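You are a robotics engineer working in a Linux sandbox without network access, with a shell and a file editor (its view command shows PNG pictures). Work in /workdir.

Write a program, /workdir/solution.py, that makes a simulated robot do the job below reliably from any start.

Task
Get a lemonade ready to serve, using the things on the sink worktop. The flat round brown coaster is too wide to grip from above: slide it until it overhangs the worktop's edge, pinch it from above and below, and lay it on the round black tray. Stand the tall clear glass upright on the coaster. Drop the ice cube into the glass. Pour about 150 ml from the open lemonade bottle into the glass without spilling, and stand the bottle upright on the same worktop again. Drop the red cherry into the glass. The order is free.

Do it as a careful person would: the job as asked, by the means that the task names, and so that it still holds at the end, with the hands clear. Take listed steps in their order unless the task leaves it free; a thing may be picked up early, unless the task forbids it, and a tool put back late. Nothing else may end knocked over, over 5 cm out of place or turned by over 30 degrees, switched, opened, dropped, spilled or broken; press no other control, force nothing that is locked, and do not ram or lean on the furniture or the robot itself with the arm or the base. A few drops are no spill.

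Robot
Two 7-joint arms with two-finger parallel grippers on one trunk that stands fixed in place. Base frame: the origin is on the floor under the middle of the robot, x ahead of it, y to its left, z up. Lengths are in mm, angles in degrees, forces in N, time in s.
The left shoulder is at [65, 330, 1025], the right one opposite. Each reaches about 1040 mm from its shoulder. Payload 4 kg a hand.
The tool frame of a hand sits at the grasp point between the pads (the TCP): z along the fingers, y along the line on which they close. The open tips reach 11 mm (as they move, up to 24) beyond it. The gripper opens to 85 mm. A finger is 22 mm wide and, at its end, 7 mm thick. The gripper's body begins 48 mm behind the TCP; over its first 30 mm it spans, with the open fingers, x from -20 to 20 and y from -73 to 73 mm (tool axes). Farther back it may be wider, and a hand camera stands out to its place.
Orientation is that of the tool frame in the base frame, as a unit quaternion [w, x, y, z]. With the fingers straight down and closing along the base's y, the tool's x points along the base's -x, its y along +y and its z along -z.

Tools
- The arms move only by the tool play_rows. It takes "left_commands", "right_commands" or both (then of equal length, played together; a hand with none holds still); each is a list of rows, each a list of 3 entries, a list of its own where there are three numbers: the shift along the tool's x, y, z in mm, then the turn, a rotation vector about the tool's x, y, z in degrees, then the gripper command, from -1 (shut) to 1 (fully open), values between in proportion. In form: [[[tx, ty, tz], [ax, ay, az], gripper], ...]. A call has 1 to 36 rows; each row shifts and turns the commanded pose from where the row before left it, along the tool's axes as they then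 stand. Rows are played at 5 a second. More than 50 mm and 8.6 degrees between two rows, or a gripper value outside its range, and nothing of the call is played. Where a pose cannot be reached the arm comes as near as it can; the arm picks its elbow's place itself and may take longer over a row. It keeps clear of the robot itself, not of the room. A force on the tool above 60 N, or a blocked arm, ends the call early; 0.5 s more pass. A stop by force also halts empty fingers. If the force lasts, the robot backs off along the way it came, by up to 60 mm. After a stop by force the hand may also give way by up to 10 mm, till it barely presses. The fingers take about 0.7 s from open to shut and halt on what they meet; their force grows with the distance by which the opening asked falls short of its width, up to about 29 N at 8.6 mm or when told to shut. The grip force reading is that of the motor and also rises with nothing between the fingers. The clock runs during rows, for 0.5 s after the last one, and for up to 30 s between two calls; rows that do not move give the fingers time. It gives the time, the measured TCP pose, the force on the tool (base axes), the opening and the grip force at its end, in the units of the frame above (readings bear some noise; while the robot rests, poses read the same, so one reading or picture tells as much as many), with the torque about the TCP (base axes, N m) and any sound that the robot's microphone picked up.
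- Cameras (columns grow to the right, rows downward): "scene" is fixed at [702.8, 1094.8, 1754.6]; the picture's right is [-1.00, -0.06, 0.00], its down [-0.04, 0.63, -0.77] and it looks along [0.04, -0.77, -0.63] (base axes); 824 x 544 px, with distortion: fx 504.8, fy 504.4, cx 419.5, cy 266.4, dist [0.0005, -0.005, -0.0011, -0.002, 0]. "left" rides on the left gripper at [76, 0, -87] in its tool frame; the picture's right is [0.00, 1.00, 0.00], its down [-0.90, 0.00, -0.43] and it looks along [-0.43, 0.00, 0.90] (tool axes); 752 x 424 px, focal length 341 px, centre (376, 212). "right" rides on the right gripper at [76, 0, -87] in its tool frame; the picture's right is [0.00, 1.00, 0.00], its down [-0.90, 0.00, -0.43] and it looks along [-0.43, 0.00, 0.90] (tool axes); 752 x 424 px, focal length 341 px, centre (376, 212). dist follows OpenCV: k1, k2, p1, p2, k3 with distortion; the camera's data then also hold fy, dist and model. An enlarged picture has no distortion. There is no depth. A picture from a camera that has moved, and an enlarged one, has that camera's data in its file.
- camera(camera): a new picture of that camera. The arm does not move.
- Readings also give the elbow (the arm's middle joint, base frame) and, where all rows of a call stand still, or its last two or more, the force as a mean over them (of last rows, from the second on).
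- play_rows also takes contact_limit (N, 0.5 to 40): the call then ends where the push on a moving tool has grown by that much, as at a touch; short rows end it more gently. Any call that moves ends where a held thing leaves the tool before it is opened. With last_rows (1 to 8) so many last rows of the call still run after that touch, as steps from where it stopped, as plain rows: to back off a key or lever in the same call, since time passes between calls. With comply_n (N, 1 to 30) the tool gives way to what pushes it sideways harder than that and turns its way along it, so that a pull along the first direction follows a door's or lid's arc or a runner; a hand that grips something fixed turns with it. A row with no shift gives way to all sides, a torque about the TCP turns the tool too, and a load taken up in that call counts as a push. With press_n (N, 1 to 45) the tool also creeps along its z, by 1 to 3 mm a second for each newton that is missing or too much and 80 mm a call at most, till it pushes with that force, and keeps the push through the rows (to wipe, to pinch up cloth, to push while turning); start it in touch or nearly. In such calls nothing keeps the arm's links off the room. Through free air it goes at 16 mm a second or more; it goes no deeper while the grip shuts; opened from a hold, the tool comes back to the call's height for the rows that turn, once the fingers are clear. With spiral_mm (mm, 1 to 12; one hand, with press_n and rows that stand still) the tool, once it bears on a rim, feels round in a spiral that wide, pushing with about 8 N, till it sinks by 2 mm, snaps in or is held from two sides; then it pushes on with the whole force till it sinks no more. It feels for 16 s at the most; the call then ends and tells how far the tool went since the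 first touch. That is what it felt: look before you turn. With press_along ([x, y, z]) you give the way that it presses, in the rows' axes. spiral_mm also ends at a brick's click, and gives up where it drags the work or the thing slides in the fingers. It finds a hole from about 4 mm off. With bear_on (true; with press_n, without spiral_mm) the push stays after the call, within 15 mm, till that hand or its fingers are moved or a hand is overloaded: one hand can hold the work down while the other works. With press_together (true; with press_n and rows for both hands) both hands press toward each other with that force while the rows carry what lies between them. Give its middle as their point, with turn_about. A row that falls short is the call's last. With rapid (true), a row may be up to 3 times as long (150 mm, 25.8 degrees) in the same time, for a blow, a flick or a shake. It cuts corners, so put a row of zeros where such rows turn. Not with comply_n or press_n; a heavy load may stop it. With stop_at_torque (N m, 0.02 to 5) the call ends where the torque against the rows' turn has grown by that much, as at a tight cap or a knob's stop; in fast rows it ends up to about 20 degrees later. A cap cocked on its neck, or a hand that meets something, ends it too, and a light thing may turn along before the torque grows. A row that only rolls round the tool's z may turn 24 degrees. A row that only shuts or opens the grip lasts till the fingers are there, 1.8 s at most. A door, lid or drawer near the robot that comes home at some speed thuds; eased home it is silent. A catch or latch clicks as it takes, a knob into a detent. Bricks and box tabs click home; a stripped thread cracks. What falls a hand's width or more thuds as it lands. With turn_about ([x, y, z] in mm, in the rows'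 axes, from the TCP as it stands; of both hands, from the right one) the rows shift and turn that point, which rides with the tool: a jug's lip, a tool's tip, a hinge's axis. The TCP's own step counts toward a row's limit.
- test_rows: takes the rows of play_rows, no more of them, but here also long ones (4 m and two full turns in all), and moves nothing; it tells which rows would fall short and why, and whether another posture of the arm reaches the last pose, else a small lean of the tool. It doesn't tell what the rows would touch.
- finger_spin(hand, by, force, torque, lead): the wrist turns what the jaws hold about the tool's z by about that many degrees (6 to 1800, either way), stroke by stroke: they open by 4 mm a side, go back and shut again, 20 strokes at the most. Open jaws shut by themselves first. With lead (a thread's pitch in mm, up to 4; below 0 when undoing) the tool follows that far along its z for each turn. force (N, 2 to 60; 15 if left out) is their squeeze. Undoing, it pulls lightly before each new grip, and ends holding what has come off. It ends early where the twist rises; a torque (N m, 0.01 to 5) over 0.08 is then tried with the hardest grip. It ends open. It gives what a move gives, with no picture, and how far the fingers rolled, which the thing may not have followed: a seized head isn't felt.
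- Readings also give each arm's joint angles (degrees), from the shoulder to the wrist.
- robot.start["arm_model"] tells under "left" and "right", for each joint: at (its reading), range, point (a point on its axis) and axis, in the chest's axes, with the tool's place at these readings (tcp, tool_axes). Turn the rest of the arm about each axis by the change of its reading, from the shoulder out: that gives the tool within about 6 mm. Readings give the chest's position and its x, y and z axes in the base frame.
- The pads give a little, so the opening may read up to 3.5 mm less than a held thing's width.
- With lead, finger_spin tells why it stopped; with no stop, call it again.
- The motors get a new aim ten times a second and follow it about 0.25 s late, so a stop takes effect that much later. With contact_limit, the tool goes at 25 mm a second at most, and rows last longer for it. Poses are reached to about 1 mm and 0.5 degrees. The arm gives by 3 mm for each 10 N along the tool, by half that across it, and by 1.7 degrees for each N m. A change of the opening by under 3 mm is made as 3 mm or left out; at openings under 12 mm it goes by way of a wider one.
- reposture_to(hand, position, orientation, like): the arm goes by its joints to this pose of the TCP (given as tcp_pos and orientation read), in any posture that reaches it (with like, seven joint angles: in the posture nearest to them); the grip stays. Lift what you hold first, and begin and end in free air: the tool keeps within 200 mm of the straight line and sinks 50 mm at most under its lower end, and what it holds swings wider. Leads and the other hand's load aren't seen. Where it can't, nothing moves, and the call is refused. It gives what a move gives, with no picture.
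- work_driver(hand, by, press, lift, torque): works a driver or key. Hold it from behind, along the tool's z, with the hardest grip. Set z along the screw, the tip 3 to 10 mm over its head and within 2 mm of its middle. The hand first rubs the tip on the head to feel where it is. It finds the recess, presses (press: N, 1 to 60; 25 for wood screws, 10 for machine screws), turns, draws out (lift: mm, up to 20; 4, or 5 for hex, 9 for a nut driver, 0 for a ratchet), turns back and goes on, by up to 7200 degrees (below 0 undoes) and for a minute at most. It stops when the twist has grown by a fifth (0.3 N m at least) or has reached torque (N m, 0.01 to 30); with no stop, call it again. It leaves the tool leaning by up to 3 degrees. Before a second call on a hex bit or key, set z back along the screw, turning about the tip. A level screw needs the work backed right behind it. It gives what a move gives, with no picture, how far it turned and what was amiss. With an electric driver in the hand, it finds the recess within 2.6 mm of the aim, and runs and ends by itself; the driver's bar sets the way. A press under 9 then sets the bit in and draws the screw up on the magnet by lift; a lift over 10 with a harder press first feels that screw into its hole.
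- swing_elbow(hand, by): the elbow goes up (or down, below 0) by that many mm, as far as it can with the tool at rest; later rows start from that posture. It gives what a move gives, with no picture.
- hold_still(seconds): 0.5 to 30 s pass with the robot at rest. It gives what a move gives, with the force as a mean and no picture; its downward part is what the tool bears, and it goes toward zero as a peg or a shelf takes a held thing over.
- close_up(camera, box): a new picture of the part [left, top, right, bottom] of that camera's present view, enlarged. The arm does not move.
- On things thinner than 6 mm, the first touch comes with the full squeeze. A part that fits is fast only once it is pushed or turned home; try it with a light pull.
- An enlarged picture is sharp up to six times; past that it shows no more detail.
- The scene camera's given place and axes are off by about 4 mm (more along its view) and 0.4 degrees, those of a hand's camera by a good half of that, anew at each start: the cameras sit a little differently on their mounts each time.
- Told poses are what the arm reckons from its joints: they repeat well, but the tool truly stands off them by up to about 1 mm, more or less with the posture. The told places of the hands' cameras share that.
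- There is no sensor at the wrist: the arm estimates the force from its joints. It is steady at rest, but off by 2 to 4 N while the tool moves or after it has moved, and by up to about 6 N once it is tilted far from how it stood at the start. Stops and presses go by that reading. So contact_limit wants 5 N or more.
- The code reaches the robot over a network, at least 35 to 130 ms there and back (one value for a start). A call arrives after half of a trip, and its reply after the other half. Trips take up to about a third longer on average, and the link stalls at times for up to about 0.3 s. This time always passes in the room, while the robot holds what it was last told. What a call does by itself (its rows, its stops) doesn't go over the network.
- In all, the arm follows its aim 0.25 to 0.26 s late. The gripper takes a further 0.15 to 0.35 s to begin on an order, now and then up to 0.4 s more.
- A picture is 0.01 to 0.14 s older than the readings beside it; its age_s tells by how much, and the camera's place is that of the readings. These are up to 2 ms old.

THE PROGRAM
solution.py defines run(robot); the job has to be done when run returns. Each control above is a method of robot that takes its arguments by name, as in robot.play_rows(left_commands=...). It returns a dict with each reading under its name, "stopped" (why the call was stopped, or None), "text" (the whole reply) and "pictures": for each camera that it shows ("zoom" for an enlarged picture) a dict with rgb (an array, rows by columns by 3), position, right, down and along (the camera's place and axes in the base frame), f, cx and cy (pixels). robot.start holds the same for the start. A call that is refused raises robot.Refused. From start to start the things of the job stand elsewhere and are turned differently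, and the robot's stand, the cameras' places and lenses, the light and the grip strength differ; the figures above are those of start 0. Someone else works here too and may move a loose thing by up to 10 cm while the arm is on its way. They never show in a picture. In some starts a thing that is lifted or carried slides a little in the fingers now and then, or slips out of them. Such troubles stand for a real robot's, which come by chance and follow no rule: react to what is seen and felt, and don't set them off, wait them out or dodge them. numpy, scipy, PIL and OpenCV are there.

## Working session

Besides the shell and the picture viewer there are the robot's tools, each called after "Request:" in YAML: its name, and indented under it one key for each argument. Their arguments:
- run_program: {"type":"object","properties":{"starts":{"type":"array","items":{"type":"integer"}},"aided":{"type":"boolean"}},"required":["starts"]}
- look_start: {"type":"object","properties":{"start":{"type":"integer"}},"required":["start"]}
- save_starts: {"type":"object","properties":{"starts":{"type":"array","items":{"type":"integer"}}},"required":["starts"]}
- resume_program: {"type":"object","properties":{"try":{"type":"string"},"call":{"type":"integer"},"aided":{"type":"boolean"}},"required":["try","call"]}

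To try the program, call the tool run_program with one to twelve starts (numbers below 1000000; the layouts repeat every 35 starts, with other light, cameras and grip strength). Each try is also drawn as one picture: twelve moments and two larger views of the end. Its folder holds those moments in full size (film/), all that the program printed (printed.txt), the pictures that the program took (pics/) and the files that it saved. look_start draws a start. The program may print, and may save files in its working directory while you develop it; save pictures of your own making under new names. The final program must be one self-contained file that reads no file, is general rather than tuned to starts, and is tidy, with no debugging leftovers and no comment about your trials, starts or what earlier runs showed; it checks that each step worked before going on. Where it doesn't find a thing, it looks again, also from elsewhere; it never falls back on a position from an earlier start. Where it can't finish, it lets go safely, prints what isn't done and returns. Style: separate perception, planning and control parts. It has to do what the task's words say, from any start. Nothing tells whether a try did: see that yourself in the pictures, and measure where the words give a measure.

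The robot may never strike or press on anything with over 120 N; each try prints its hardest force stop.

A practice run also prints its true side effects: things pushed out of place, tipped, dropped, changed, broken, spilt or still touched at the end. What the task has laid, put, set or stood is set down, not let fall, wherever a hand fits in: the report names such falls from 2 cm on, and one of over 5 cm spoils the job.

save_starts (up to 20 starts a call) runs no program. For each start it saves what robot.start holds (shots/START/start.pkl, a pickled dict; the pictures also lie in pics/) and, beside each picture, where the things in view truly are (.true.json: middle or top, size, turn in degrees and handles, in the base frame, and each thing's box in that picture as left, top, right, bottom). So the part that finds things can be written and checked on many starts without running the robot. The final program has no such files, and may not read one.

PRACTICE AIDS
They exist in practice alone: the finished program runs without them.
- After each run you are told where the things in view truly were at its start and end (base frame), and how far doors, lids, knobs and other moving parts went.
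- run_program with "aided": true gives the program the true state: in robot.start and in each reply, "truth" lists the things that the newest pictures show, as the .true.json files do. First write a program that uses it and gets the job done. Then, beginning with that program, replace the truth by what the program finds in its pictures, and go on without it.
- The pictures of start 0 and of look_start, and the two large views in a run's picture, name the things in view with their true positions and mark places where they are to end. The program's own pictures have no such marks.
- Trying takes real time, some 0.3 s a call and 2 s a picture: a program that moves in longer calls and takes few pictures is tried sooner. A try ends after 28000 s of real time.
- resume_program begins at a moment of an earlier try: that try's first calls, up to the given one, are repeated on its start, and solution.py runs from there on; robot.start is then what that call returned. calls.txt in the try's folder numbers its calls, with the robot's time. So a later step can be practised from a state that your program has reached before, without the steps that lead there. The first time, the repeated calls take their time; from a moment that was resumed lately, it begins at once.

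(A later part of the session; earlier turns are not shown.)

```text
    6r  1.6        pic 1 camera right survey
    7r  1.2        pic 2 camera left survey
glance Worktop(origin=array([477.37062523,  52.20379314, 910.        ]), azimuth=np.float64(-0.0829825402059321), right_end=-549.0, left_end=655.0) [0, 2, 0]
   28r 13.4   14.6 r repo  0 [289, -658, 1270] F [-1, 0, 0] w 85.2 0.0 q [-37, 0, 18, 68, 0, 92, 0]  
   45r 16.5   27.4 l repo  0 [420, 250, 1270] F [0, 1, -1] w 85.2 0.0 q [59, -6, 4, 94, 53, 91, -88]  
   47r  2.4   28.2 l play  1 [421, 251, 1242] F [2, -1, -1] w 85.2 0.0 q [59, -6, 4, 99, 54, 88, -92]  
   49r  1.4        pic 3 camera left survey
   50r  1.3        pic 4 close_up left survey
   53r  2.1   30.1 l play  3 [456, 252, 1249] F [3, -1, -2] w 85.2 0.0 q [58, -12, 3, 115, 71, 72, -97]  
   54r  1.0        pic 5 camera left survey
   55r  1.1        pic 6 close_up left survey
   59r  3.3   33.2 l play  7 [455, 552, 1249] F [4, -4, -1] w 85.2 0.0 q [95, -83, 18, 100, 74, 90, -11]  
   61r  0.9        pic 7 camera left survey
   62r  0.8        pic 8 close_up left survey
   64r  1.8   34.8 l play  1 [456, 553, 1271] F [3, -2, -3] w 85.2 0.1 q [95, -80, 18, 96, 73, 90, -10]  
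   77r 12.6   43.1 l repo  0 [421, 554, 1270] F [2, -3, -1] w 85.2 0.1 q [-75, 12, -12, 74, -50, 100, 92]  
   79r  1.9   43.9 l play  1 [421, 554, 1242] F [3, -2, 0] w 85.2 0.1 q [-76, 12, -12, 80, -50, 96, 97]  
   80r  0.9        pic 9 camera left survey
   81r  0.9        pic 10 close_up left survey
   85r  3.7   47.6 l play 12 [289, 658, 1269] F [1, -1, -2] w 85.2 0.0 q [-70, 0, -15, 68, 0, 91, 0]  
   93r  7.1   53.5 r repo  0 [420, -146, 1270] F [-3, 0, 0] w 85.2 0.0 q [67, 7, 4, 81, 52, 99, -93]  
   94r  1.6   54.4 r play  1 [420, -146, 1241] F [-1, 0, 0] w 85.2 0.1 q [67, 6, 3, 87, 52, 95, -98]  
   96r  1.1        pic 11 camera right survey
   97r  0.9        pic 12 close_up right survey
   99r  1.9   56.2 r play  3 [455, -147, 1248] F [-1, 2, 0] w 85.2 0.0 q [68, 1, 2, 105, 70, 81, -103]  
  100r  0.9        pic 13 camera right survey
  101r  0.8        pic 14 close_up right survey
  106r  3.9   59.9 r play  7 [455, -448, 1249] F [2, 2, -1] w 85.2 0.1 q [100, -78, 17, 112, 76, 86, -30]  
  108r  1.4        pic 15 camera right survey
  109r  0.9        pic 16 close_up right survey
  112r  2.4   61.9 r play  3 [420, -449, 1242] F [0, 2, -2] w 85.2 0.2 q [102, -73, 18, 95, 60, 101, -12]  
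  113r  1.1        pic 17 camera right survey
  114r  0.8        pic 18 close_up right survey
UNDONE []

start 47: the program ran to its end; ended at 51 s after 47 calls; force stops 0; side effects: none; picture: runs/011_start47/film.png
truly, at the start (base frame, mm): coaster middle [530.0, -494.0, 913.0], turned 156.0 degrees; round tray middle [720.0, -50.0, 922.0], turned 180.0 degrees; tall glass middle [810.0, -497.0, 985.0], turned 59.0 degrees; ice cube middle [600.0, 199.0, 922.0], turned 101.0 degrees; lemonade bottle middle [709.0, 437.0, 1026.0], turned 177.0 degrees; right sink unit worktop top [788.0, -10.0, 910.0], turned -90.0 degrees; cocktail cherry middle [560.0, -230.0, 919.0], turned 180.0 degrees; lid middle [850.0, 300.0, 918.0], turned 180.0 degrees
truly, at the end (base frame, mm): coaster middle [530.0, -494.0, 913.0], turned 156.0 degrees; round tray middle [720.0, -50.0, 922.0], turned 180.0 degrees; tall glass middle [810.0, -497.0, 985.0], turned 59.0 degrees; ice cube middle [600.0, 199.0, 922.0], turned 101.0 degrees; lemonade bottle middle [709.0, 437.0, 1026.0], turned 177.0 degrees; right sink unit worktop top [788.0, -10.0, 910.0], turned -90.0 degrees; cocktail cherry middle [560.0, -230.0, 919.0], turned 180.0 degrees
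    3r  2.0        pic 0 camera scene survey
    6r  2.0        pic 1 camera right survey
    7r  0.9        pic 2 camera left survey
glance Worktop(origin=array([475.96695822, -37.70115937, 910.        ]), azimuth=np.float64(0.3258832344707825), right_end=-559.0, left_end=669.0) [3, 14, 0]
   28r 14.1   13.9 r repo  0 [289, -658, 1270] F [2, 0, 0] w 85.2 0.0 q [-39, 0, 16, 69, 0, 91, 0]  
   31r  2.5   15.4 l play  4 [499, 335, 1220] F [0, 1, 0] w 85.2 0.1 q [21, 22, 40, 51, -15, 112, -168]  
   37r  5.7   20.2 l play 19 [417, 160, 1242] F [4, 3, 2] w 85.2 0.1 q [71, 5, 9, 88, 52, 95, -97]  
   39r  1.0        pic 3 camera left survey
   40r  1.3        pic 4 close_up left survey
   43r  2.4   22.3 l play  3 [453, 162, 1249] F [4, 1, 1] w 85.2 0.0 q [72, -1, 7, 106, 70, 80, -102]  
   45r  1.4        pic 5 camera left survey
   47r  1.6        pic 6 close_up left survey
   53r  4.9   26.2 l play  7 [451, 462, 1248] F [5, 1, 1] w 85.2 0.1 q [93, -77, 22, 111, 72, 80, -26]  
   55r  1.2        pic 7 camera left survey
   56r  1.0        pic 8 close_up left survey
   59r  2.7   29.1 l play  3 [415, 464, 1241] F [4, 2, 3] w 85.2 0.0 q [97, -72, 22, 94, 56, 97, -8]  
   60r  0.9        pic 9 camera left survey
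   61r  0.9        pic 10 close_up left survey
   63r  1.2   30.8 l play  1 [415, 464, 1270] F [4, -1, 2] w 85.2 0.1 q [97, -69, 22, 88, 55, 98, -6]  
   73r  9.5   38.3 l repo  0 [290, 658, 1269] F [3, -2, 0] w 85.2 0.1 q [-48, 0, 7, 69, 0, 91, 0]  
   78r  4.3   41.2 r play 10 [419, -236, 1243] F [4, -1, -2] w 85.2 0.0 q [-46, -26, -64, 95, 21, 66, -61]  
   79r  0.9        pic 11 camera right survey
   80r  0.7        pic 12 close_up right survey
   82r  1.6   43.2 r play  3 [454, -237, 1251] F [5, 1, 1] w 85.2 0.0 q [-36, -31, -52, 112, 29, 36, -60]  
   84r  1.3        pic 13 camera right survey
   85r  0.9        pic 14 close_up right survey
   91r  5.5   47.4 r play  7 [456, -537, 1249] F [6, 1, 0] w 85.2 0.0 q [63, -61, 54, 102, 29, 48, 21]  
   92r  1.0        pic 15 camera right survey
   93r  0.9        pic 16 close_up right survey
   97r  3.4   50.2 r play  3 [421, -539, 1242] F [5, 1, -1] w 85.2 0.1 q [72, -58, 55, 83, 25, 79, 33]  
   99r  0.9        pic 17 camera right survey
  100r  0.9        pic 18 close_up right survey
UNDONE []

start 48: the program ran to its end; ended at 62 s after 47 calls; force stops 0; side effects: none; picture: runs/011_start48/film.png
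truly, at the start (base frame, mm): coaster middle [544.0, -241.0, 913.0], turned 95.0 degrees; round tray middle [720.0, 150.0, 922.0], turned 180.0 degrees; tall glass middle [969.0, -220.0, 985.0], turned -112.0 degrees; ice cube middle [629.0, 459.0, 922.0], turned -143.0 degrees; lemonade bottle middle [692.0, 570.0, 1026.0], turned -146.0 degrees; right sink unit worktop top [788.0, 190.0, 910.0], turned -90.0 degrees; cocktail cherry middle [560.0, -30.0, 919.0], turned 180.0 degrees
truly, at the end (base frame, mm): coaster middle [544.0, -241.0, 913.0], turned 95.0 degrees; round tray middle [720.0, 150.0, 922.0], turned 180.0 degrees; tall glass middle [969.0, -220.0, 985.0], turned -112.0 degrees; ice cube middle [629.0, 459.0, 922.0], turned -143.0 degrees; lemonade bottle middle [692.0, 570.0, 1026.0], turned -146.0 degrees; right sink unit worktop top [788.0, 190.0, 910.0], turned -90.0 degrees; cocktail cherry middle [560.0, -30.0, 919.0], turned 180.0 degrees
1.8        pic 0 camera scene survey
    6r  2.1        pic 1 camera right survey
    7r  0.9        pic 2 camera left survey
glance Worktop(origin=array([476.11338642, 148.46329453, 910.        ]), azimuth=np.float64(-0.24693087044837014), right_end=-545.0, left_end=657.0) [1, -3, 0]
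   24r  9.5   13.9 r repo  0 [289, -657, 1270] F [0, -1, 0] w 85.2 0.0 q [-25, -1, 30, 69, 0, 91, 0]  
   39r 14.2   26.2 l repo  0 [420, 347, 1270] F [0, 0, -1] w 85.2 0.0 q [42, -16, 3, 101, 52, 80, -76]  
   41r  2.2   27.1 l play  1 [420, 347, 1242] F [1, 2, 1] w 85.2 0.0 q [42, -16, 2, 106, 53, 77, -80]  
   43r  1.1        pic 3 camera left survey
   44r  1.2        pic 4 close_up left survey
   47r  2.0   28.8 l play  3 [456, 349, 1248] F [1, 0, 1] w 85.2 0.0 q [42, -23, 6, 122, 72, 57, -86]  
   48r  1.4        pic 5 camera left survey
   49r  1.2        pic 6 close_up left survey
   55r  4.6   32.5 l play  7 [456, 648, 1250] F [0, -1, 1] w 85.2 0.0 q [91, -84, 23, 84, 69, 90, 8]  
   56r  0.9        pic 7 camera left survey
   57r  1.0        pic 8 close_up left survey
   60r  1.8   34.7 l play  1 [456, 649, 1270] F [1, 0, 1] w 85.2 0.1 q [91, -81, 23, 81, 68, 91, 9]  
   71r 11.6   43.0 l repo  0 [421, 651, 1270] F [0, 0, 2] w 85.2 0.0 q [-80, 27, -17, 54, -46, 105, 89]  
   73r  1.9   43.8 l play  1 [421, 650, 1242] F [2, 0, 2] w 85.2 0.0 q [-81, 26, -17, 61, -46, 101, 93]  
   74r  0.9        pic 9 camera left survey
   75r  1.1        pic 10 close_up left survey
   80r  4.2   47.3 l play 12 [290, 658, 1270] F [1, 1, -1] w 85.2 0.0 q [-69, 0, -14, 68, 0, 91, 0]  
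   87r  6.5   52.9 r repo  0 [418, -49, 1270] F [-2, 0, 1] w 85.2 0.1 q [79, 19, 15, 65, 48, 102, -91]  
   89r  1.7   53.7 r play  1 [418, -49, 1242] F [-2, 0, 3] w 85.2 0.0 q [79, 19, 15, 71, 48, 99, -96]  
   90r  0.9        pic 11 camera right survey
   91r  0.8        pic 12 close_up right survey
   93r  1.7   55.4 r play  3 [454, -51, 1249] F [-2, -1, 1] w 85.2 0.1 q [82, 12, 13, 91, 66, 84, -101]  
   94r  1.0        pic 13 camera right survey
   95r  0.9        pic 14 close_up right survey
  101r  5.0   58.8 r play  7 [454, -352, 1250] F [-1, -1, 0] w 85.2 0.1 q [100, -67, 22, 120, 78, 78, -47]  
  102r  0.9        pic 15 camera right survey
  103r  0.8        pic 16 close_up right survey
  106r  2.5   61.3 r play  3 [419, -353, 1242] F [0, -2, 2] w 85.2 0.0 q [104, -66, 21, 104, 59, 91, -25]  
  107r  0.9        pic 17 camera right survey
  108r  0.9        pic 18 close_up right survey
UNDONE []

start 50: the program ran to its end; ended at 61 s after 47 calls; force stops 0; side effects: none; picture: runs/011_start50/film.png
truly, at the start (base frame, mm): coaster middle [711.0, -321.0, 913.0], turned -13.0 degrees; round tray middle [720.0, 0.0, 922.0], turned 180.0 degrees; tall glass middle [841.0, -427.0, 985.0], turned -36.0 degrees; ice cube middle [594.0, 306.0, 922.0], turned 107.0 degrees; lemonade bottle middle [521.0, 373.0, 1026.0], turned -96.0 degrees; right sink unit worktop top [788.0, 40.0, 910.0], turned -90.0 degrees; cocktail cherry middle [560.0, -180.0, 919.0], turned 180.0 degrees
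truly, at the end (base frame, mm): coaster middle [711.0, -321.0, 913.0], turned -13.0 degrees; round tray middle [720.0, 0.0, 922.0], turned 180.0 degrees; tall glass middle [841.0, -427.0, 985.0], turned -36.0 degrees; ice cube middle [594.0, 306.0, 922.0], turned 107.0 degrees; lemonade bottle middle [521.0, 373.0, 1026.0], turned -96.0 degrees; right sink unit worktop top [788.0, 40.0, 910.0], turned -90.0 degrees; cocktail cherry middle [560.0, -180.0, 919.0], turned 180.0 degrees
    3r  2.3        pic 0 camera scene survey
    5r  1.7        pic 1 camera right survey
    7r  1.6        pic 2 camera left survey
glance Worktop(origin=array([477.33410351,  11.90415875, 910.        ]), azimuth=np.float64(-0.13685205165571301), right_end=-555.0, left_end=677.0) [27, 11, 0]
   30r 16.9   13.5 r repo  0 [289, -658, 1270] F [1, 1, 0] w 85.2 0.0 q [-31, 0, 24, 69, 0, 92, 1]  
   37r  5.5   18.3 l play 19 [421, 210, 1242] F [1, 1, 0] w 85.2 0.0 q [125, -6, 61, 96, 57, 95, -98]  
   38r  1.3        pic 3 camera left survey
   39r  0.8        pic 4 close_up left survey
   42r  2.0   20.6 l play  3 [456, 212, 1248] F [3, 0, 1] w 85.2 0.1 q [125, -16, 51, 113, 79, 93, -105]  
   43r  1.0        pic 5 camera left survey
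   44r  1.0        pic 6 close_up left survey
   46r  1.5   22.3 l play  1 [456, 212, 1270] F [3, 0, 0] w 85.2 0.0 q [126, -17, 50, 109, 80, 96, -101]  
   55r  9.1   32.1 l repo  0 [456, 512, 1270] F [3, 0, 2] w 85.2 0.0 q [-56, 0, 10, 101, 111, -82, -81]  
   57r  1.5   33.0 l play  1 [457, 512, 1248] F [3, 0, 2] w 85.2 0.2 q [-56, 0, 10, 105, 110, -80, -77]  
   58r  0.9        pic 7 camera left survey
   59r  0.8        pic 8 close_up left survey
   61r  1.1   35.3 l play  3 [421, 514, 1242] F [3, 0, 1] w 85.2 0.0 q [-55, 6, 10, 86, 126, -97, -82]  
   62r  0.9        pic 9 camera left survey
   63r  1.2        pic 10 close_up left survey
   64r  1.0   37.1 l play  1 [422, 514, 1270] F [2, -1, 1] w 85.2 0.1 q [-55, 6, 11, 81, 126, -100, -86]  
   73r  8.6   47.8 l repo  0 [289, 658, 1270] F [0, 0, 1] w 85.2 0.0 q [-54, 0, 2, 68, 0, 91, 0]  
   79r  4.8   52.3 r play 17 [421, -186, 1242] F [2, 2, 0] w 85.2 0.0 q [24, 4, -39, 91, 55, 95, -98]  
   80r  0.9        pic 11 camera right survey
   81r  0.8        pic 12 close_up right survey
   84r  1.5   54.5 r play  3 [457, -189, 1249] F [0, 0, 1] w 85.2 0.1 q [22, -4, -37, 108, 68, 74, -100]  
   85r  1.6        pic 13 camera right survey
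   86r  1.1        pic 14 close_up right survey
   90r  3.0   58.0 r play  7 [455, -488, 1247] F [2, -1, 2] w 85.2 0.2 q [83, -75, 31, 109, 64, 68, -15]  
   92r  1.0        pic 15 camera right survey
   93r  1.0        pic 16 close_up right survey
   96r  2.2   60.1 r play  3 [420, -490, 1242] F [0, -2, 4] w 85.2 0.0 q [88, -70, 32, 91, 49, 89, 4]  
   98r  1.2        pic 17 camera right survey
   99r  1.0        pic 18 close_up right survey
UNDONE []

start 52: the program ran to its end; ended at 57 s after 49 calls; force stops 0; side effects: none; picture: runs/011_start52/film.png
truly, at the start (base frame, mm): coaster middle [656.0, -515.0, 913.0], turned 108.0 degrees; round tray middle [720.0, -50.0, 922.0], turned 180.0 degrees; tall glass middle [526.0, -492.0, 985.0], turned 110.0 degrees; ice cube middle [557.0, 229.0, 922.0], turned -131.0 degrees; lemonade bottle middle [774.0, 249.0, 1026.0], turned 134.0 degrees; right sink unit worktop top [788.0, -10.0, 910.0], turned -90.0 degrees; cocktail cherry middle [560.0, -230.0, 919.0], turned 180.0 degrees
truly, at the end (base frame, mm): coaster middle [656.0, -515.0, 913.0], turned 108.0 degrees; round tray middle [720.0, -50.0, 922.0], turned 180.0 degrees; tall glass middle [526.0, -492.0, 985.0], turned 110.0 degrees; ice cube middle [557.0, 229.0, 922.0], turned -131.0 degrees; lemonade bottle middle [774.0, 249.0, 1026.0], turned 134.0 degrees; right sink unit worktop top [788.0, -10.0, 910.0], turned -90.0 degrees; cocktail cherry middle [560.0, -230.0, 919.0], turned 180.0 degrees
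  pic 0 camera scene survey
    5r  1.3        pic 1 camera right survey
    6r  1.1        pic 2 camera left survey
glance Worktop(origin=array([476.92666498, -51.2574909 , 910.        ]), azimuth=np.float64(-0.14248706667517874), right_end=-549.0, left_end=647.0) [-4, -2, 0]
   17r  5.4    7.6 r play 16 [289, -658, 1271] F [-1, 0, 0] w 85.2 0.0 q [-29, -1, 26, 69, 0, 92, 0]  
   21r  3.3    9.4 l play  4 [454, 337, 1270] F [1, 0, 0] w 85.2 0.0 q [-74, 24, -116, 73, 38, 95, 151]  
   35r 14.4   21.0 l repo  0 [420, 147, 1270] F [1, 0, -1] w 85.2 0.1 q [70, 6, 7, 82, -128, -98, 87]  
   37r  1.7   21.7 l play  1 [420, 147, 1242] F [-1, -1, 2] w 85.2 0.1 q [70, 6, 6, 87, -128, -95, 83]  
   38r  1.0        pic 3 camera left survey
   39r  1.1        pic 4 close_up left survey
   41r  1.6   23.3 l play  3 [456, 149, 1248] F [0, 0, 0] w 85.2 0.0 q [70, 0, 5, 105, -110, -80, 78]  
   42r  1.0        pic 5 camera left survey
   43r  0.8        pic 6 close_up left survey
   49r  5.0   26.7 l play  7 [456, 449, 1249] F [0, 0, -1] w 85.2 0.0 q [101, -78, 17, 112, -103, -88, 150]  
   50r  0.8        pic 7 camera left survey
   51r  0.8        pic 8 close_up left survey
   54r  2.6   28.7 l play  1 [456, 449, 1270] F [0, 1, -1] w 85.2 0.1 q [101, -75, 16, 109, -104, -88, 151]  
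   72r 18.0   41.7 l repo  0 [421, 451, 1270] F [0, 2, 0] w 85.2 0.0 q [-55, -1, 4, 89, -53, 94, 91]  
   73r  1.5   42.5 l play  1 [421, 451, 1242] F [0, 0, 0] w 85.2 0.0 q [-55, -1, 4, 94, -53, 92, 95]  
   74r  0.8        pic 9 camera left survey
   75r  0.7        pic 10 close_up left survey
   80r  3.9   45.9 l play 12 [290, 658, 1270] F [0, 0, 0] w 85.2 0.0 q [-60, 0, -5, 68, 0, 91, 0]  
   83r  2.7   48.7 r play 10 [419, -249, 1242] F [2, 0, 0] w 85.2 0.1 q [-32, -16, -64, 97, 37, 72, -75]  
   84r  0.8        pic 11 camera right survey
   85r  0.7        pic 12 close_up right survey
   87r  1.6   50.3 r play  3 [454, -251, 1248] F [0, -1, 1] w 85.2 0.0 q [-23, -24, -49, 114, 47, 42, -76]  
   88r  0.8        pic 13 camera right survey
   89r  0.8        pic 14 close_up right survey
   93r  3.8   54.1 r play  7 [453, -550, 1250] F [0, 1, -1] w 85.2 0.1 q [65, -64, 51, 101, 35, 52, 17]  
   95r  0.7        pic 15 camera right survey
   95r  0.8        pic 16 close_up right survey
   99r  2.6   56.4 r play  3 [418, -553, 1242] F [0, 0, -1] w 85.2 0.0 q [74, -61, 52, 82, 29, 82, 30]  
  100r  0.8        pic 17 camera right survey
  100r  0.7        pic 18 close_up right survey
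UNDONE []

start 55: the program ran to its end; ended at 51 s after 46 calls; force stops 0; side effects: none; picture: runs/011_start55/film.png
truly, at the start (base frame, mm): coaster middle [633.0, -107.0, 913.0], turned 49.0 degrees; round tray middle [720.0, 250.0, 922.0], turned 180.0 degrees; tall glass middle [930.0, -127.0, 985.0], turned -67.0 degrees; ice cube middle [524.0, 512.0, 922.0], turned 164.0 degrees; lemonade bottle middle [704.0, 706.0, 1026.0], turned -21.0 degrees; right sink unit worktop top [788.0, 290.0, 910.0], turned -90.0 degrees; cocktail cherry middle [560.0, 70.0, 919.0], turned 180.0 degrees
truly, at the end (base frame, mm): coaster middle [633.0, -107.0, 913.0], turned 49.0 degrees; round tray middle [720.0, 250.0, 922.0], turned 180.0 degrees; tall glass middle [930.0, -127.0, 985.0], turned -67.0 degrees; ice cube middle [524.0, 512.0, 922.0], turned 164.0 degrees; lemonade bottle middle [704.0, 706.0, 1026.0], turned -21.0 degrees; right sink unit worktop top [788.0, 290.0, 910.0], turned -90.0 degrees; cocktail cherry middle [560.0, 70.0, 919.0], turned 180.0 degrees
    3r  2.4        pic 0 camera scene survey
    6r  1.9        pic 1 camera right survey
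    7r  1.0        pic 2 camera left survey
glance Worktop(origin=array([476.51866823, 250.84193007, 910.        ]), azimuth=np.float64(0.06373116132606671), right_end=-551.0, left_end=659.0) [-1, 1, 0]
   24r 12.9   12.0 r repo  0 [289, -658, 1270] F [0, 0, 0] w 85.2 0.1 q [-34, 0, 21, 69, 0, 92, 0]  
   39r 14.3   23.2 l repo  0 [419, 449, 1270] F [2, 1, -1] w 85.2 0.0 q [11, -22, 2, 104, 41, 61, -53]  
   40r  1.9   24.0 l play  1 [419, 450, 1241] F [4, 2, 0] w 85.2 0.0 q [10, -22, 2, 109, 42, 57, -56]  
   42r  0.9        pic 3 camera left survey
   42r  0.8        pic 4 close_up left survey
   45r  1.8   25.9 l play  3 [454, 451, 1249] F [-1, 1, -2] w 85.2 0.1 q [13, -27, 11, 123, 58, 28, -59]  
   46r  0.9        pic 5 camera left survey
   47r  1.1        pic 6 close_up left survey
   51r  3.2   29.0 l play  7 [455, 750, 1246] F [1, 0, -3] w 85.2 0.0 q [78, -73, 53, 63, 41, 79, 38]  
   53r  0.9        pic 7 camera left survey
   53r  0.9        pic 8 close_up left survey
   55r  1.3   30.6 l play  2 [387, 691, 1241] F [2, 1, -1] w 85.2 0.0 q [70, -64, 52, 71, 40, 88, 30]  
   56r  1.0        pic 9 camera left survey
   57r  1.0        pic 10 close_up left survey
   64r  5.2   35.3 l play 15 [420, 53, 1243] F [2, -1, -1] w 85.2 0.0 q [67, -16, 18, 106, 24, 39, -24]  
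   65r  0.8        pic 11 camera left survey
   66r  0.9        pic 12 close_up left survey
   72r  5.3   39.5 l play 14 [289, 658, 1269] F [2, -2, 0] w 85.2 0.1 q [54, -23, 68, 69, 34, 100, -27]  
   81r  8.3   45.6 r repo  0 [454, 51, 1270] F [0, -2, -1] w 85.2 0.1 q [80, 26, 8, 68, 65, 91, -94]  
   82r  1.3   46.4 r play  1 [455, 50, 1248] F [-1, -1, -2] w 85.2 0.1 q [80, 26, 8, 72, 64, 89, -97]  
   83r  0.8        pic 13 camera right survey
   84r  0.8        pic 14 close_up right survey
   88r  3.5   49.2 r play  7 [457, -250, 1247] F [-2, 0, -3] w 85.2 0.0 q [90, -47, 29, 124, 76, 55, -61]  
   89r  0.9        pic 15 camera right survey
   90r  0.8        pic 16 close_up right survey
   92r  1.8   51.1 r play  3 [421, -251, 1241] F [-2, 0, -2] w 85.2 0.2 q [101, -53, 29, 109, 54, 72, -32]  
   94r  0.8        pic 17 camera right survey
   95r  0.8        pic 18 close_up right survey
UNDONE []

start 61: the program ran to its end; ended at 58 s after 50 calls; force stops 0; side effects: none; picture: runs/011_start61/film.png
truly, at the start (base frame, mm): coaster middle [407.0, -810.0, 913.0], turned -140.0 degrees; round tray middle [580.0, -509.0, 922.0], turned 135.0 degrees; tall glass middle [355.0, -950.0, 985.0], turned -44.0 degrees; ice cube middle [607.0, -235.0, 922.0], turned 102.0 degrees; lemonade bottle middle [800.0, -316.0, 1026.0], turned -103.0 degrees; right sink unit worktop top [657.0, -528.0, 910.0], turned -135.0 degrees; cocktail cherry middle [339.0, -523.0, 919.0], turned 135.0 degrees
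truly, at the end (base frame, mm): coaster middle [407.0, -810.0, 913.0], turned -140.0 degrees; round tray middle [580.0, -509.0, 922.0], turned 135.0 degrees; tall glass middle [355.0, -950.0, 985.0], turned -44.0 degrees; ice cube middle [607.0, -235.0, 922.0], turned 102.0 degrees; lemonade bottle middle [800.0, -316.0, 1026.0], turned -103.0 degrees; right sink unit worktop top [657.0, -528.0, 910.0], turned -135.0 degrees; cocktail cherry middle [339.0, -523.0, 919.0], turned 135.0 degrees
truly, parts that move: spray bottle trigger turns from 0 (shut) to 20 (open) degrees: -0 at the start, -0 to -0 on the way, -0 at the end
e Worktop(origin=array([ 401.07645153, -344.9266384 ,  910.        ]), azimuth=np.float64(-45.050509098797185), right_end=-553.0, left_end=645.0) [-10, -5, 0]
   15r  4.9    5.5 l play  4 [373, 336, 1270] F [0, 1, -1] w 85.0 0.0 q [89, -30, 35, 84, 38, 102, 140]  
   28r 13.2   13.2 l repo  0 [290, 658, 1270] F [2, 1, -2] w 85.0 0.1 q [-44, 0, 11, 68, 0, 92, 0]  
   35r  7.2   19.3 r repo  0 [501, -164, 1270] F [0, 0, -1] w 85.0 0.0 q [47, -4, 0, 91, 47, 65, -66]  
   37r  1.7   20.1 r play  1 [501, -165, 1241] F [0, 1, 1] w 85.0 0.0 q [46, -4, 0, 97, 49, 62, -71]  
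   38r  0.9        pic 3 camera right survey
   39r  0.8        pic 4 close_up right survey
   42r  2.0   21.9 r play  3 [527, -188, 1249] F [0, 1, 0] w 85.0 0.1 q [48, 4, -4, 100, 71, 72, -99]  
   43r  1.0        pic 5 camera right survey
   44r  1.0        pic 6 close_up right survey
   49r  4.2   25.6 r play 12 [290, -658, 1269] F [0, 1, 0] w 85.0 0.0 q [56, -26, 66, 70, 38, 102, -30]  
   57r  7.3   30.8 l play 18 [742, 27, 1253] F [1, 1, 0] w 85.0 0.1 q [-4, 37, -20, 53, -51, 57, 73]  
   59r  0.8        pic 7 camera left survey
   60r  1.1        pic 8 close_up left survey
   63r  2.4   33.2 l play  2 [653, 30, 1244] F [2, 0, 0] w 85.0 0.1 q [1, 26, -14, 61, -39, 63, 62]  
   64r  0.9        pic 9 camera left survey
   65r  0.7        pic 10 close_up left survey
   75r  8.7   38.6 l play 17 [290, 658, 1270] F [-1, -1, -3] w 85.0 0.0 q [-35, 0, 20, 69, 0, 91, 0]  
   79r  3.8   41.0 r play  6 [221, -445, 1242] F [-1, -2, -1] w 85.0 0.1 q [22, -20, -15, 108, 46, 111, -104]  
   81r  0.9        pic 11 camera right survey
   81r  0.8        pic 12 close_up right survey
   84r  2.0   42.7 r play  3 [245, -471, 1248] F [-1, 0, -1] w 85.0 0.1 q [23, -27, -18, 122, 58, 100, -100]  
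   85r  0.8        pic 13 camera right survey
   86r  0.8        pic 14 close_up right survey
   87r  1.2   44.1 r play  1 [244, -471, 1270] F [-1, -1, -2] w 85.0 0.1 q [22, -28, -18, 118, 59, 102, -96]  
  101r 13.6   55.1 r repo  0 [25, -762, 1270] F [0, 1, 0] w 85.0 0.1 q [-141, 17, -11, 81, 117, -102, -77]  
  103r  2.3   56.1 r play  2 [32, -682, 1249] F [0, 1, 1] w 85.0 0.0 q [-147, 9, -6, 95, 119, -107, -67]  
  104r  1.0        pic 15 camera right survey
  105r  0.9        pic 16 close_up right survey
  108r  1.8   58.0 r play  3 [5, -659, 1242] F [1, 1, 0] w 85.0 0.0 q [-144, 14, -11, 77, 135, -116, -68]  
  109r  0.9        pic 17 camera right survey
  109r  0.8        pic 18 close_up right survey
UNDONE []

start 65: the program ran to its end; ended at 60 s after 48 calls; force stops 0; side effects: none; picture: runs/011_start65/film.png
truly, at the start (base frame, mm): coaster middle [794.0, -289.0, 913.0], turned -57.0 degrees; round tray middle [720.0, 0.0, 922.0], turned 180.0 degrees; tall glass middle [628.0, -425.0, 985.0], turned 169.0 degrees; ice cube middle [539.0, 231.0, 922.0], turned 0.0 degrees; lemonade bottle middle [699.0, 344.0, 1026.0], turned 111.0 degrees; right sink unit worktop top [788.0, 41.0, 910.0], turned -90.0 degrees; cocktail cherry middle [560.0, -180.0, 919.0], turned -180.0 degrees
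truly, at the end (base frame, mm): coaster middle [794.0, -289.0, 913.0], turned -57.0 degrees; round tray middle [720.0, 0.0, 922.0], turned 180.0 degrees; tall glass middle [628.0, -425.0, 985.0], turned 169.0 degrees; ice cube middle [539.0, 231.0, 922.0], turned 0.0 degrees; lemonade bottle middle [699.0, 344.0, 1026.0], turned 111.0 degrees; right sink unit worktop top [788.0, 41.0, 910.0], turned -90.0 degrees; cocktail cherry middle [560.0, -180.0, 919.0], turned -180.0 degrees
pic 0 camera scene survey
    5r  1.4        pic 1 camera right survey
    6r  1.0        pic 2 camera left survey
glance Worktop(origin=array([477.62973145,   2.07384423, 910.        ]), azimuth=np.float64(-0.05255879299748498), right_end=-547.0, left_end=655.0) [0, 2, 0]
   24r 14.0   12.0 r repo  0 [290, -658, 1270] F [1, 0, 0] w 85.1 0.0 q [-36, 0, 19, 69, 0, 92, 0]  
   27r  3.2   13.8 l play  4 [373, 335, 1270] F [-1, 0, -2] w 85.1 0.0 q [94, -32, 35, 83, 41, 105, 136]  
   43r 16.3   26.0 l repo  0 [421, 200, 1270] F [-2, -2, -1] w 85.1 0.0 q [70, 0, 10, 88, 53, 95, -91]  
   45r  1.7   26.8 l play  1 [421, 200, 1242] F [-2, 0, 0] w 85.1 0.1 q [69, 0, 10, 94, 53, 92, -96]  
   47r  1.1        pic 3 camera left survey
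   47r  0.8        pic 4 close_up left survey
   50r  2.2   28.6 l play  3 [456, 202, 1248] F [-2, 0, -2] w 85.1 0.0 q [69, -6, 8, 111, 72, 78, -101]  
   51r  1.1        pic 5 camera left survey
   52r  0.9        pic 6 close_up left survey
   58r  5.1   32.2 l play  7 [455, 502, 1249] F [-1, 0, -6] w 85.1 0.0 q [99, -82, 15, 106, 76, 91, -21]  
   60r  0.8        pic 7 camera left survey
   61r  1.0        pic 8 close_up left survey
   64r  2.4   34.6 l play  1 [455, 502, 1270] F [-2, 0, -4] w 85.1 0.1 q [99, -79, 15, 103, 76, 91, -20]  
   74r 10.5   42.9 l repo  0 [421, 505, 1270] F [-2, -4, -2] w 85.1 0.1 q [-68, 6, -5, 82, -52, 98, 93]  
   76r  1.9   43.7 l play  1 [421, 503, 1241] F [-1, -2, -3] w 85.1 0.0 q [-68, 6, -5, 88, -52, 95, 97]  
   77r  0.9        pic 9 camera left survey
   78r  0.9        pic 10 close_up left survey
   84r  5.3   47.3 l play 12 [289, 657, 1270] F [-1, -1, 0] w 85.1 0.1 q [-67, 0, -12, 68, 0, 91, 0]  
   89r  4.6   50.4 r play 11 [423, -196, 1240] F [1, -1, -1] w 85.1 0.1 q [-52, -24, -78, 91, 25, 71, -69]  
   91r  0.9        pic 11 camera right survey
   92r  0.8        pic 12 close_up right survey
   94r  1.9   52.2 r play  3 [458, -198, 1248] F [1, 1, -2] w 85.1 0.0 q [-39, -28, -64, 109, 38, 42, -72]  
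   95r  0.9        pic 13 camera right survey
   96r  0.9        pic 14 close_up right survey
  103r  6.0   56.5 r play  7 [456, -498, 1249] F [3, 0, -1] w 85.1 0.1 q [62, -59, 50, 108, 33, 45, 13]  
  104r  0.8        pic 15 camera right survey
  105r  0.8        pic 16 close_up right survey
  109r  3.3   59.1 r play  3 [421, -501, 1241] F [3, 2, 0] w 85.1 0.0 q [72, -58, 51, 90, 27, 75, 26]  
  110r  0.9        pic 17 camera right survey
  111r  0.7        pic 18 close_up right survey
UNDONE []

start 67: the program ran to its end; ended at 60 s after 47 calls; force stops 0; side effects: none; picture: runs/011_start67/film.png
truly, at the start (base frame, mm): coaster middle [620.0, -307.0, 913.0], turned 135.0 degrees; round tray middle [720.0, 50.0, 922.0], turned 180.0 degrees; tall glass middle [636.0, -449.0, 985.0], turned 151.0 degrees; ice cube middle [522.0, 352.0, 922.0], turned -121.0 degrees; lemonade bottle middle [807.0, 551.0, 1026.0], turned -133.0 degrees; right sink unit worktop top [788.0, 90.0, 910.0], turned -90.0 degrees; cocktail cherry middle [560.0, -130.0, 919.0], turned 180.0 degrees
truly, at the end (base frame, mm): coaster middle [620.0, -307.0, 913.0], turned 135.0 degrees; round tray middle [720.0, 50.0, 922.0], turned 180.0 degrees; tall glass middle [636.0, -449.0, 985.0], turned 151.0 degrees; ice cube middle [522.0, 352.0, 922.0], turned -121.0 degrees; lemonade bottle middle [807.0, 551.0, 1026.0], turned -133.0 degrees; right sink unit worktop top [788.0, 90.0, 910.0], turned -90.0 degrees; cocktail cherry middle [560.0, -130.0, 919.0], turned 180.0 degrees
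    4r  3.0        pic 0 camera scene survey
    5r  1.3        pic 1 camera right survey
    7r  1.0        pic 2 camera left survey
glance Worktop(origin=array([478.59260333,  35.48316997, 910.        ]), azimuth=np.float64(0.01699749543766682), right_end=-557.0, left_end=659.0) [3, -14, 0]
   28r 16.2   13.2 r repo  0 [289, -658, 1270] F [1, 1, 1] w 85.1 0.1 q [-28, 0, 28, 69, 0, 92, 0]  
   35r  5.5   17.9 l play 19 [422, 234, 1242] F [0, -1, -2] w 85.1 0.1 q [131, -14, 60, 98, 63, 102, -102]  
   36r  0.8        pic 3 camera left survey
   37r  0.9        pic 4 close_up left survey
   39r  1.7   19.9 l play  3 [457, 235, 1248] F [-2, 1, -1] w 85.1 0.0 q [128, -22, 49, 115, 82, 99, -105]  
   41r  1.0        pic 5 camera left survey
   41r  0.8        pic 6 close_up left survey
   43r  1.6   21.3 l play  1 [457, 236, 1270] F [-1, 0, -2] w 85.1 0.1 q [128, -23, 48, 111, 83, 101, -100]  
   56r 12.9   31.4 l repo  0 [457, 536, 1270] F [-1, 1, -2] w 85.1 0.1 q [-68, 3, 0, 98, 111, -84, -81]  
   57r  1.2   32.3 l play  1 [456, 535, 1249] F [-2, 1, 0] w 85.1 0.1 q [-68, 3, 0, 102, 111, -82, -77]  
   58r  0.8        pic 7 camera left survey
   59r  0.7        pic 8 close_up left survey
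   61r  1.0   34.1 l play  3 [421, 537, 1241] F [-1, 1, 1] w 85.1 0.1 q [-71, 10, -6, 83, 128, -96, -82]  
   62r  1.0        pic 9 camera left survey
   63r  0.8        pic 10 close_up left survey
   65r  1.1   35.6 l play  1 [421, 536, 1270] F [-1, 2, -1] w 85.1 0.1 q [-70, 10, -6, 77, 128, -100, -87]  
   74r  9.8   47.1 l repo  0 [290, 658, 1270] F [-1, -1, 0] w 85.1 0.1 q [-59, 0, -4, 68, 0, 91, 0]  
   80r  4.8   51.6 r play 18 [422, -162, 1240] F [2, 2, 2] w 85.1 0.1 q [30, 7, -37, 88, 56, 98, -100]  
   81r  0.9        pic 11 camera right survey
   82r  0.8        pic 12 close_up right survey
   85r  2.6   53.4 r play  3 [457, -165, 1247] F [1, 1, 0] w 85.1 0.1 q [28, 0, -35, 105, 70, 78, -102]  
   87r  1.4        pic 13 camera right survey
   88r  1.0        pic 14 close_up right survey
   93r  4.1   57.1 r play  7 [456, -465, 1249] F [2, 0, -1] w 85.1 0.1 q [84, -72, 31, 110, 65, 68, -19]  
   96r  2.6        pic 15 camera right survey
   97r  1.3        pic 16 close_up right survey
  100r  2.7   59.7 r play  3 [422, -467, 1242] F [0, 0, 0] w 85.1 0.1 q [89, -68, 31, 93, 49, 88, 0]  
  102r  1.3        pic 17 camera right survey
  103r  1.4        pic 18 close_up right survey
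UNDONE []
```

```bash
cd /workdir; ls; ls dev src; wc -l src/*.py
```

```text
__pycache__
dev
pics
runs
shots
solution.py
src
start0
dev:
aid.py
build.sh
ds.py
ev.sh
exp1.py
exp2.py
exp3.py
exp4.py
exp_base.py
lg.sh
log.py
m0.png
m1.png
m2.png
m3.png
mock.py
mont.py
pr.sh
pv.py
summ.py
sv.py
t_cal.py
t_cal2.py
t_cal3.py
t_crop.py
t_crop2.py
t_ice.py
t_ik.py
t_lev.py
t_lev2.py
t_near.py
t_new.py
t_new2.py
t_ov.py
t_pat.py
t_plan.py
t_prof.py
t_rz.py
t_rz2.py
t_scene.py
t_sur.py
t_sv1.py
t_tour.py
truth.py
util.py
v.png

src:
00_head.py
05_things.py
10_geometry.py
15_world.py
20_picture.py
22_patterns.py
24_find.py
26_pour_sight.py
30_arm.py
32_judge.py
34_moves.py
36_planner.py
40_control.py
50_job.py
52_look.py
53_pouring.py
54_steps.py
56_pour.py
   18 src/00_head.py
   14 src/05_things.py
  108 src/10_geometry.py
  183 src/15_world.py
  122 src/20_picture.py
  129 src/22_patterns.py
  164 src/24_find.py
   57 src/26_pour_sight.py
   87 src/30_arm.py
  138 src/32_judge.py
  320 src/34_moves.py
   94 src/36_planner.py
  149 src/40_control.py
   81 src/50_job.py
   77 src/52_look.py
   61 src/53_pouring.py
  155 src/54_steps.py
  107 src/56_pour.py
 2064 total
```

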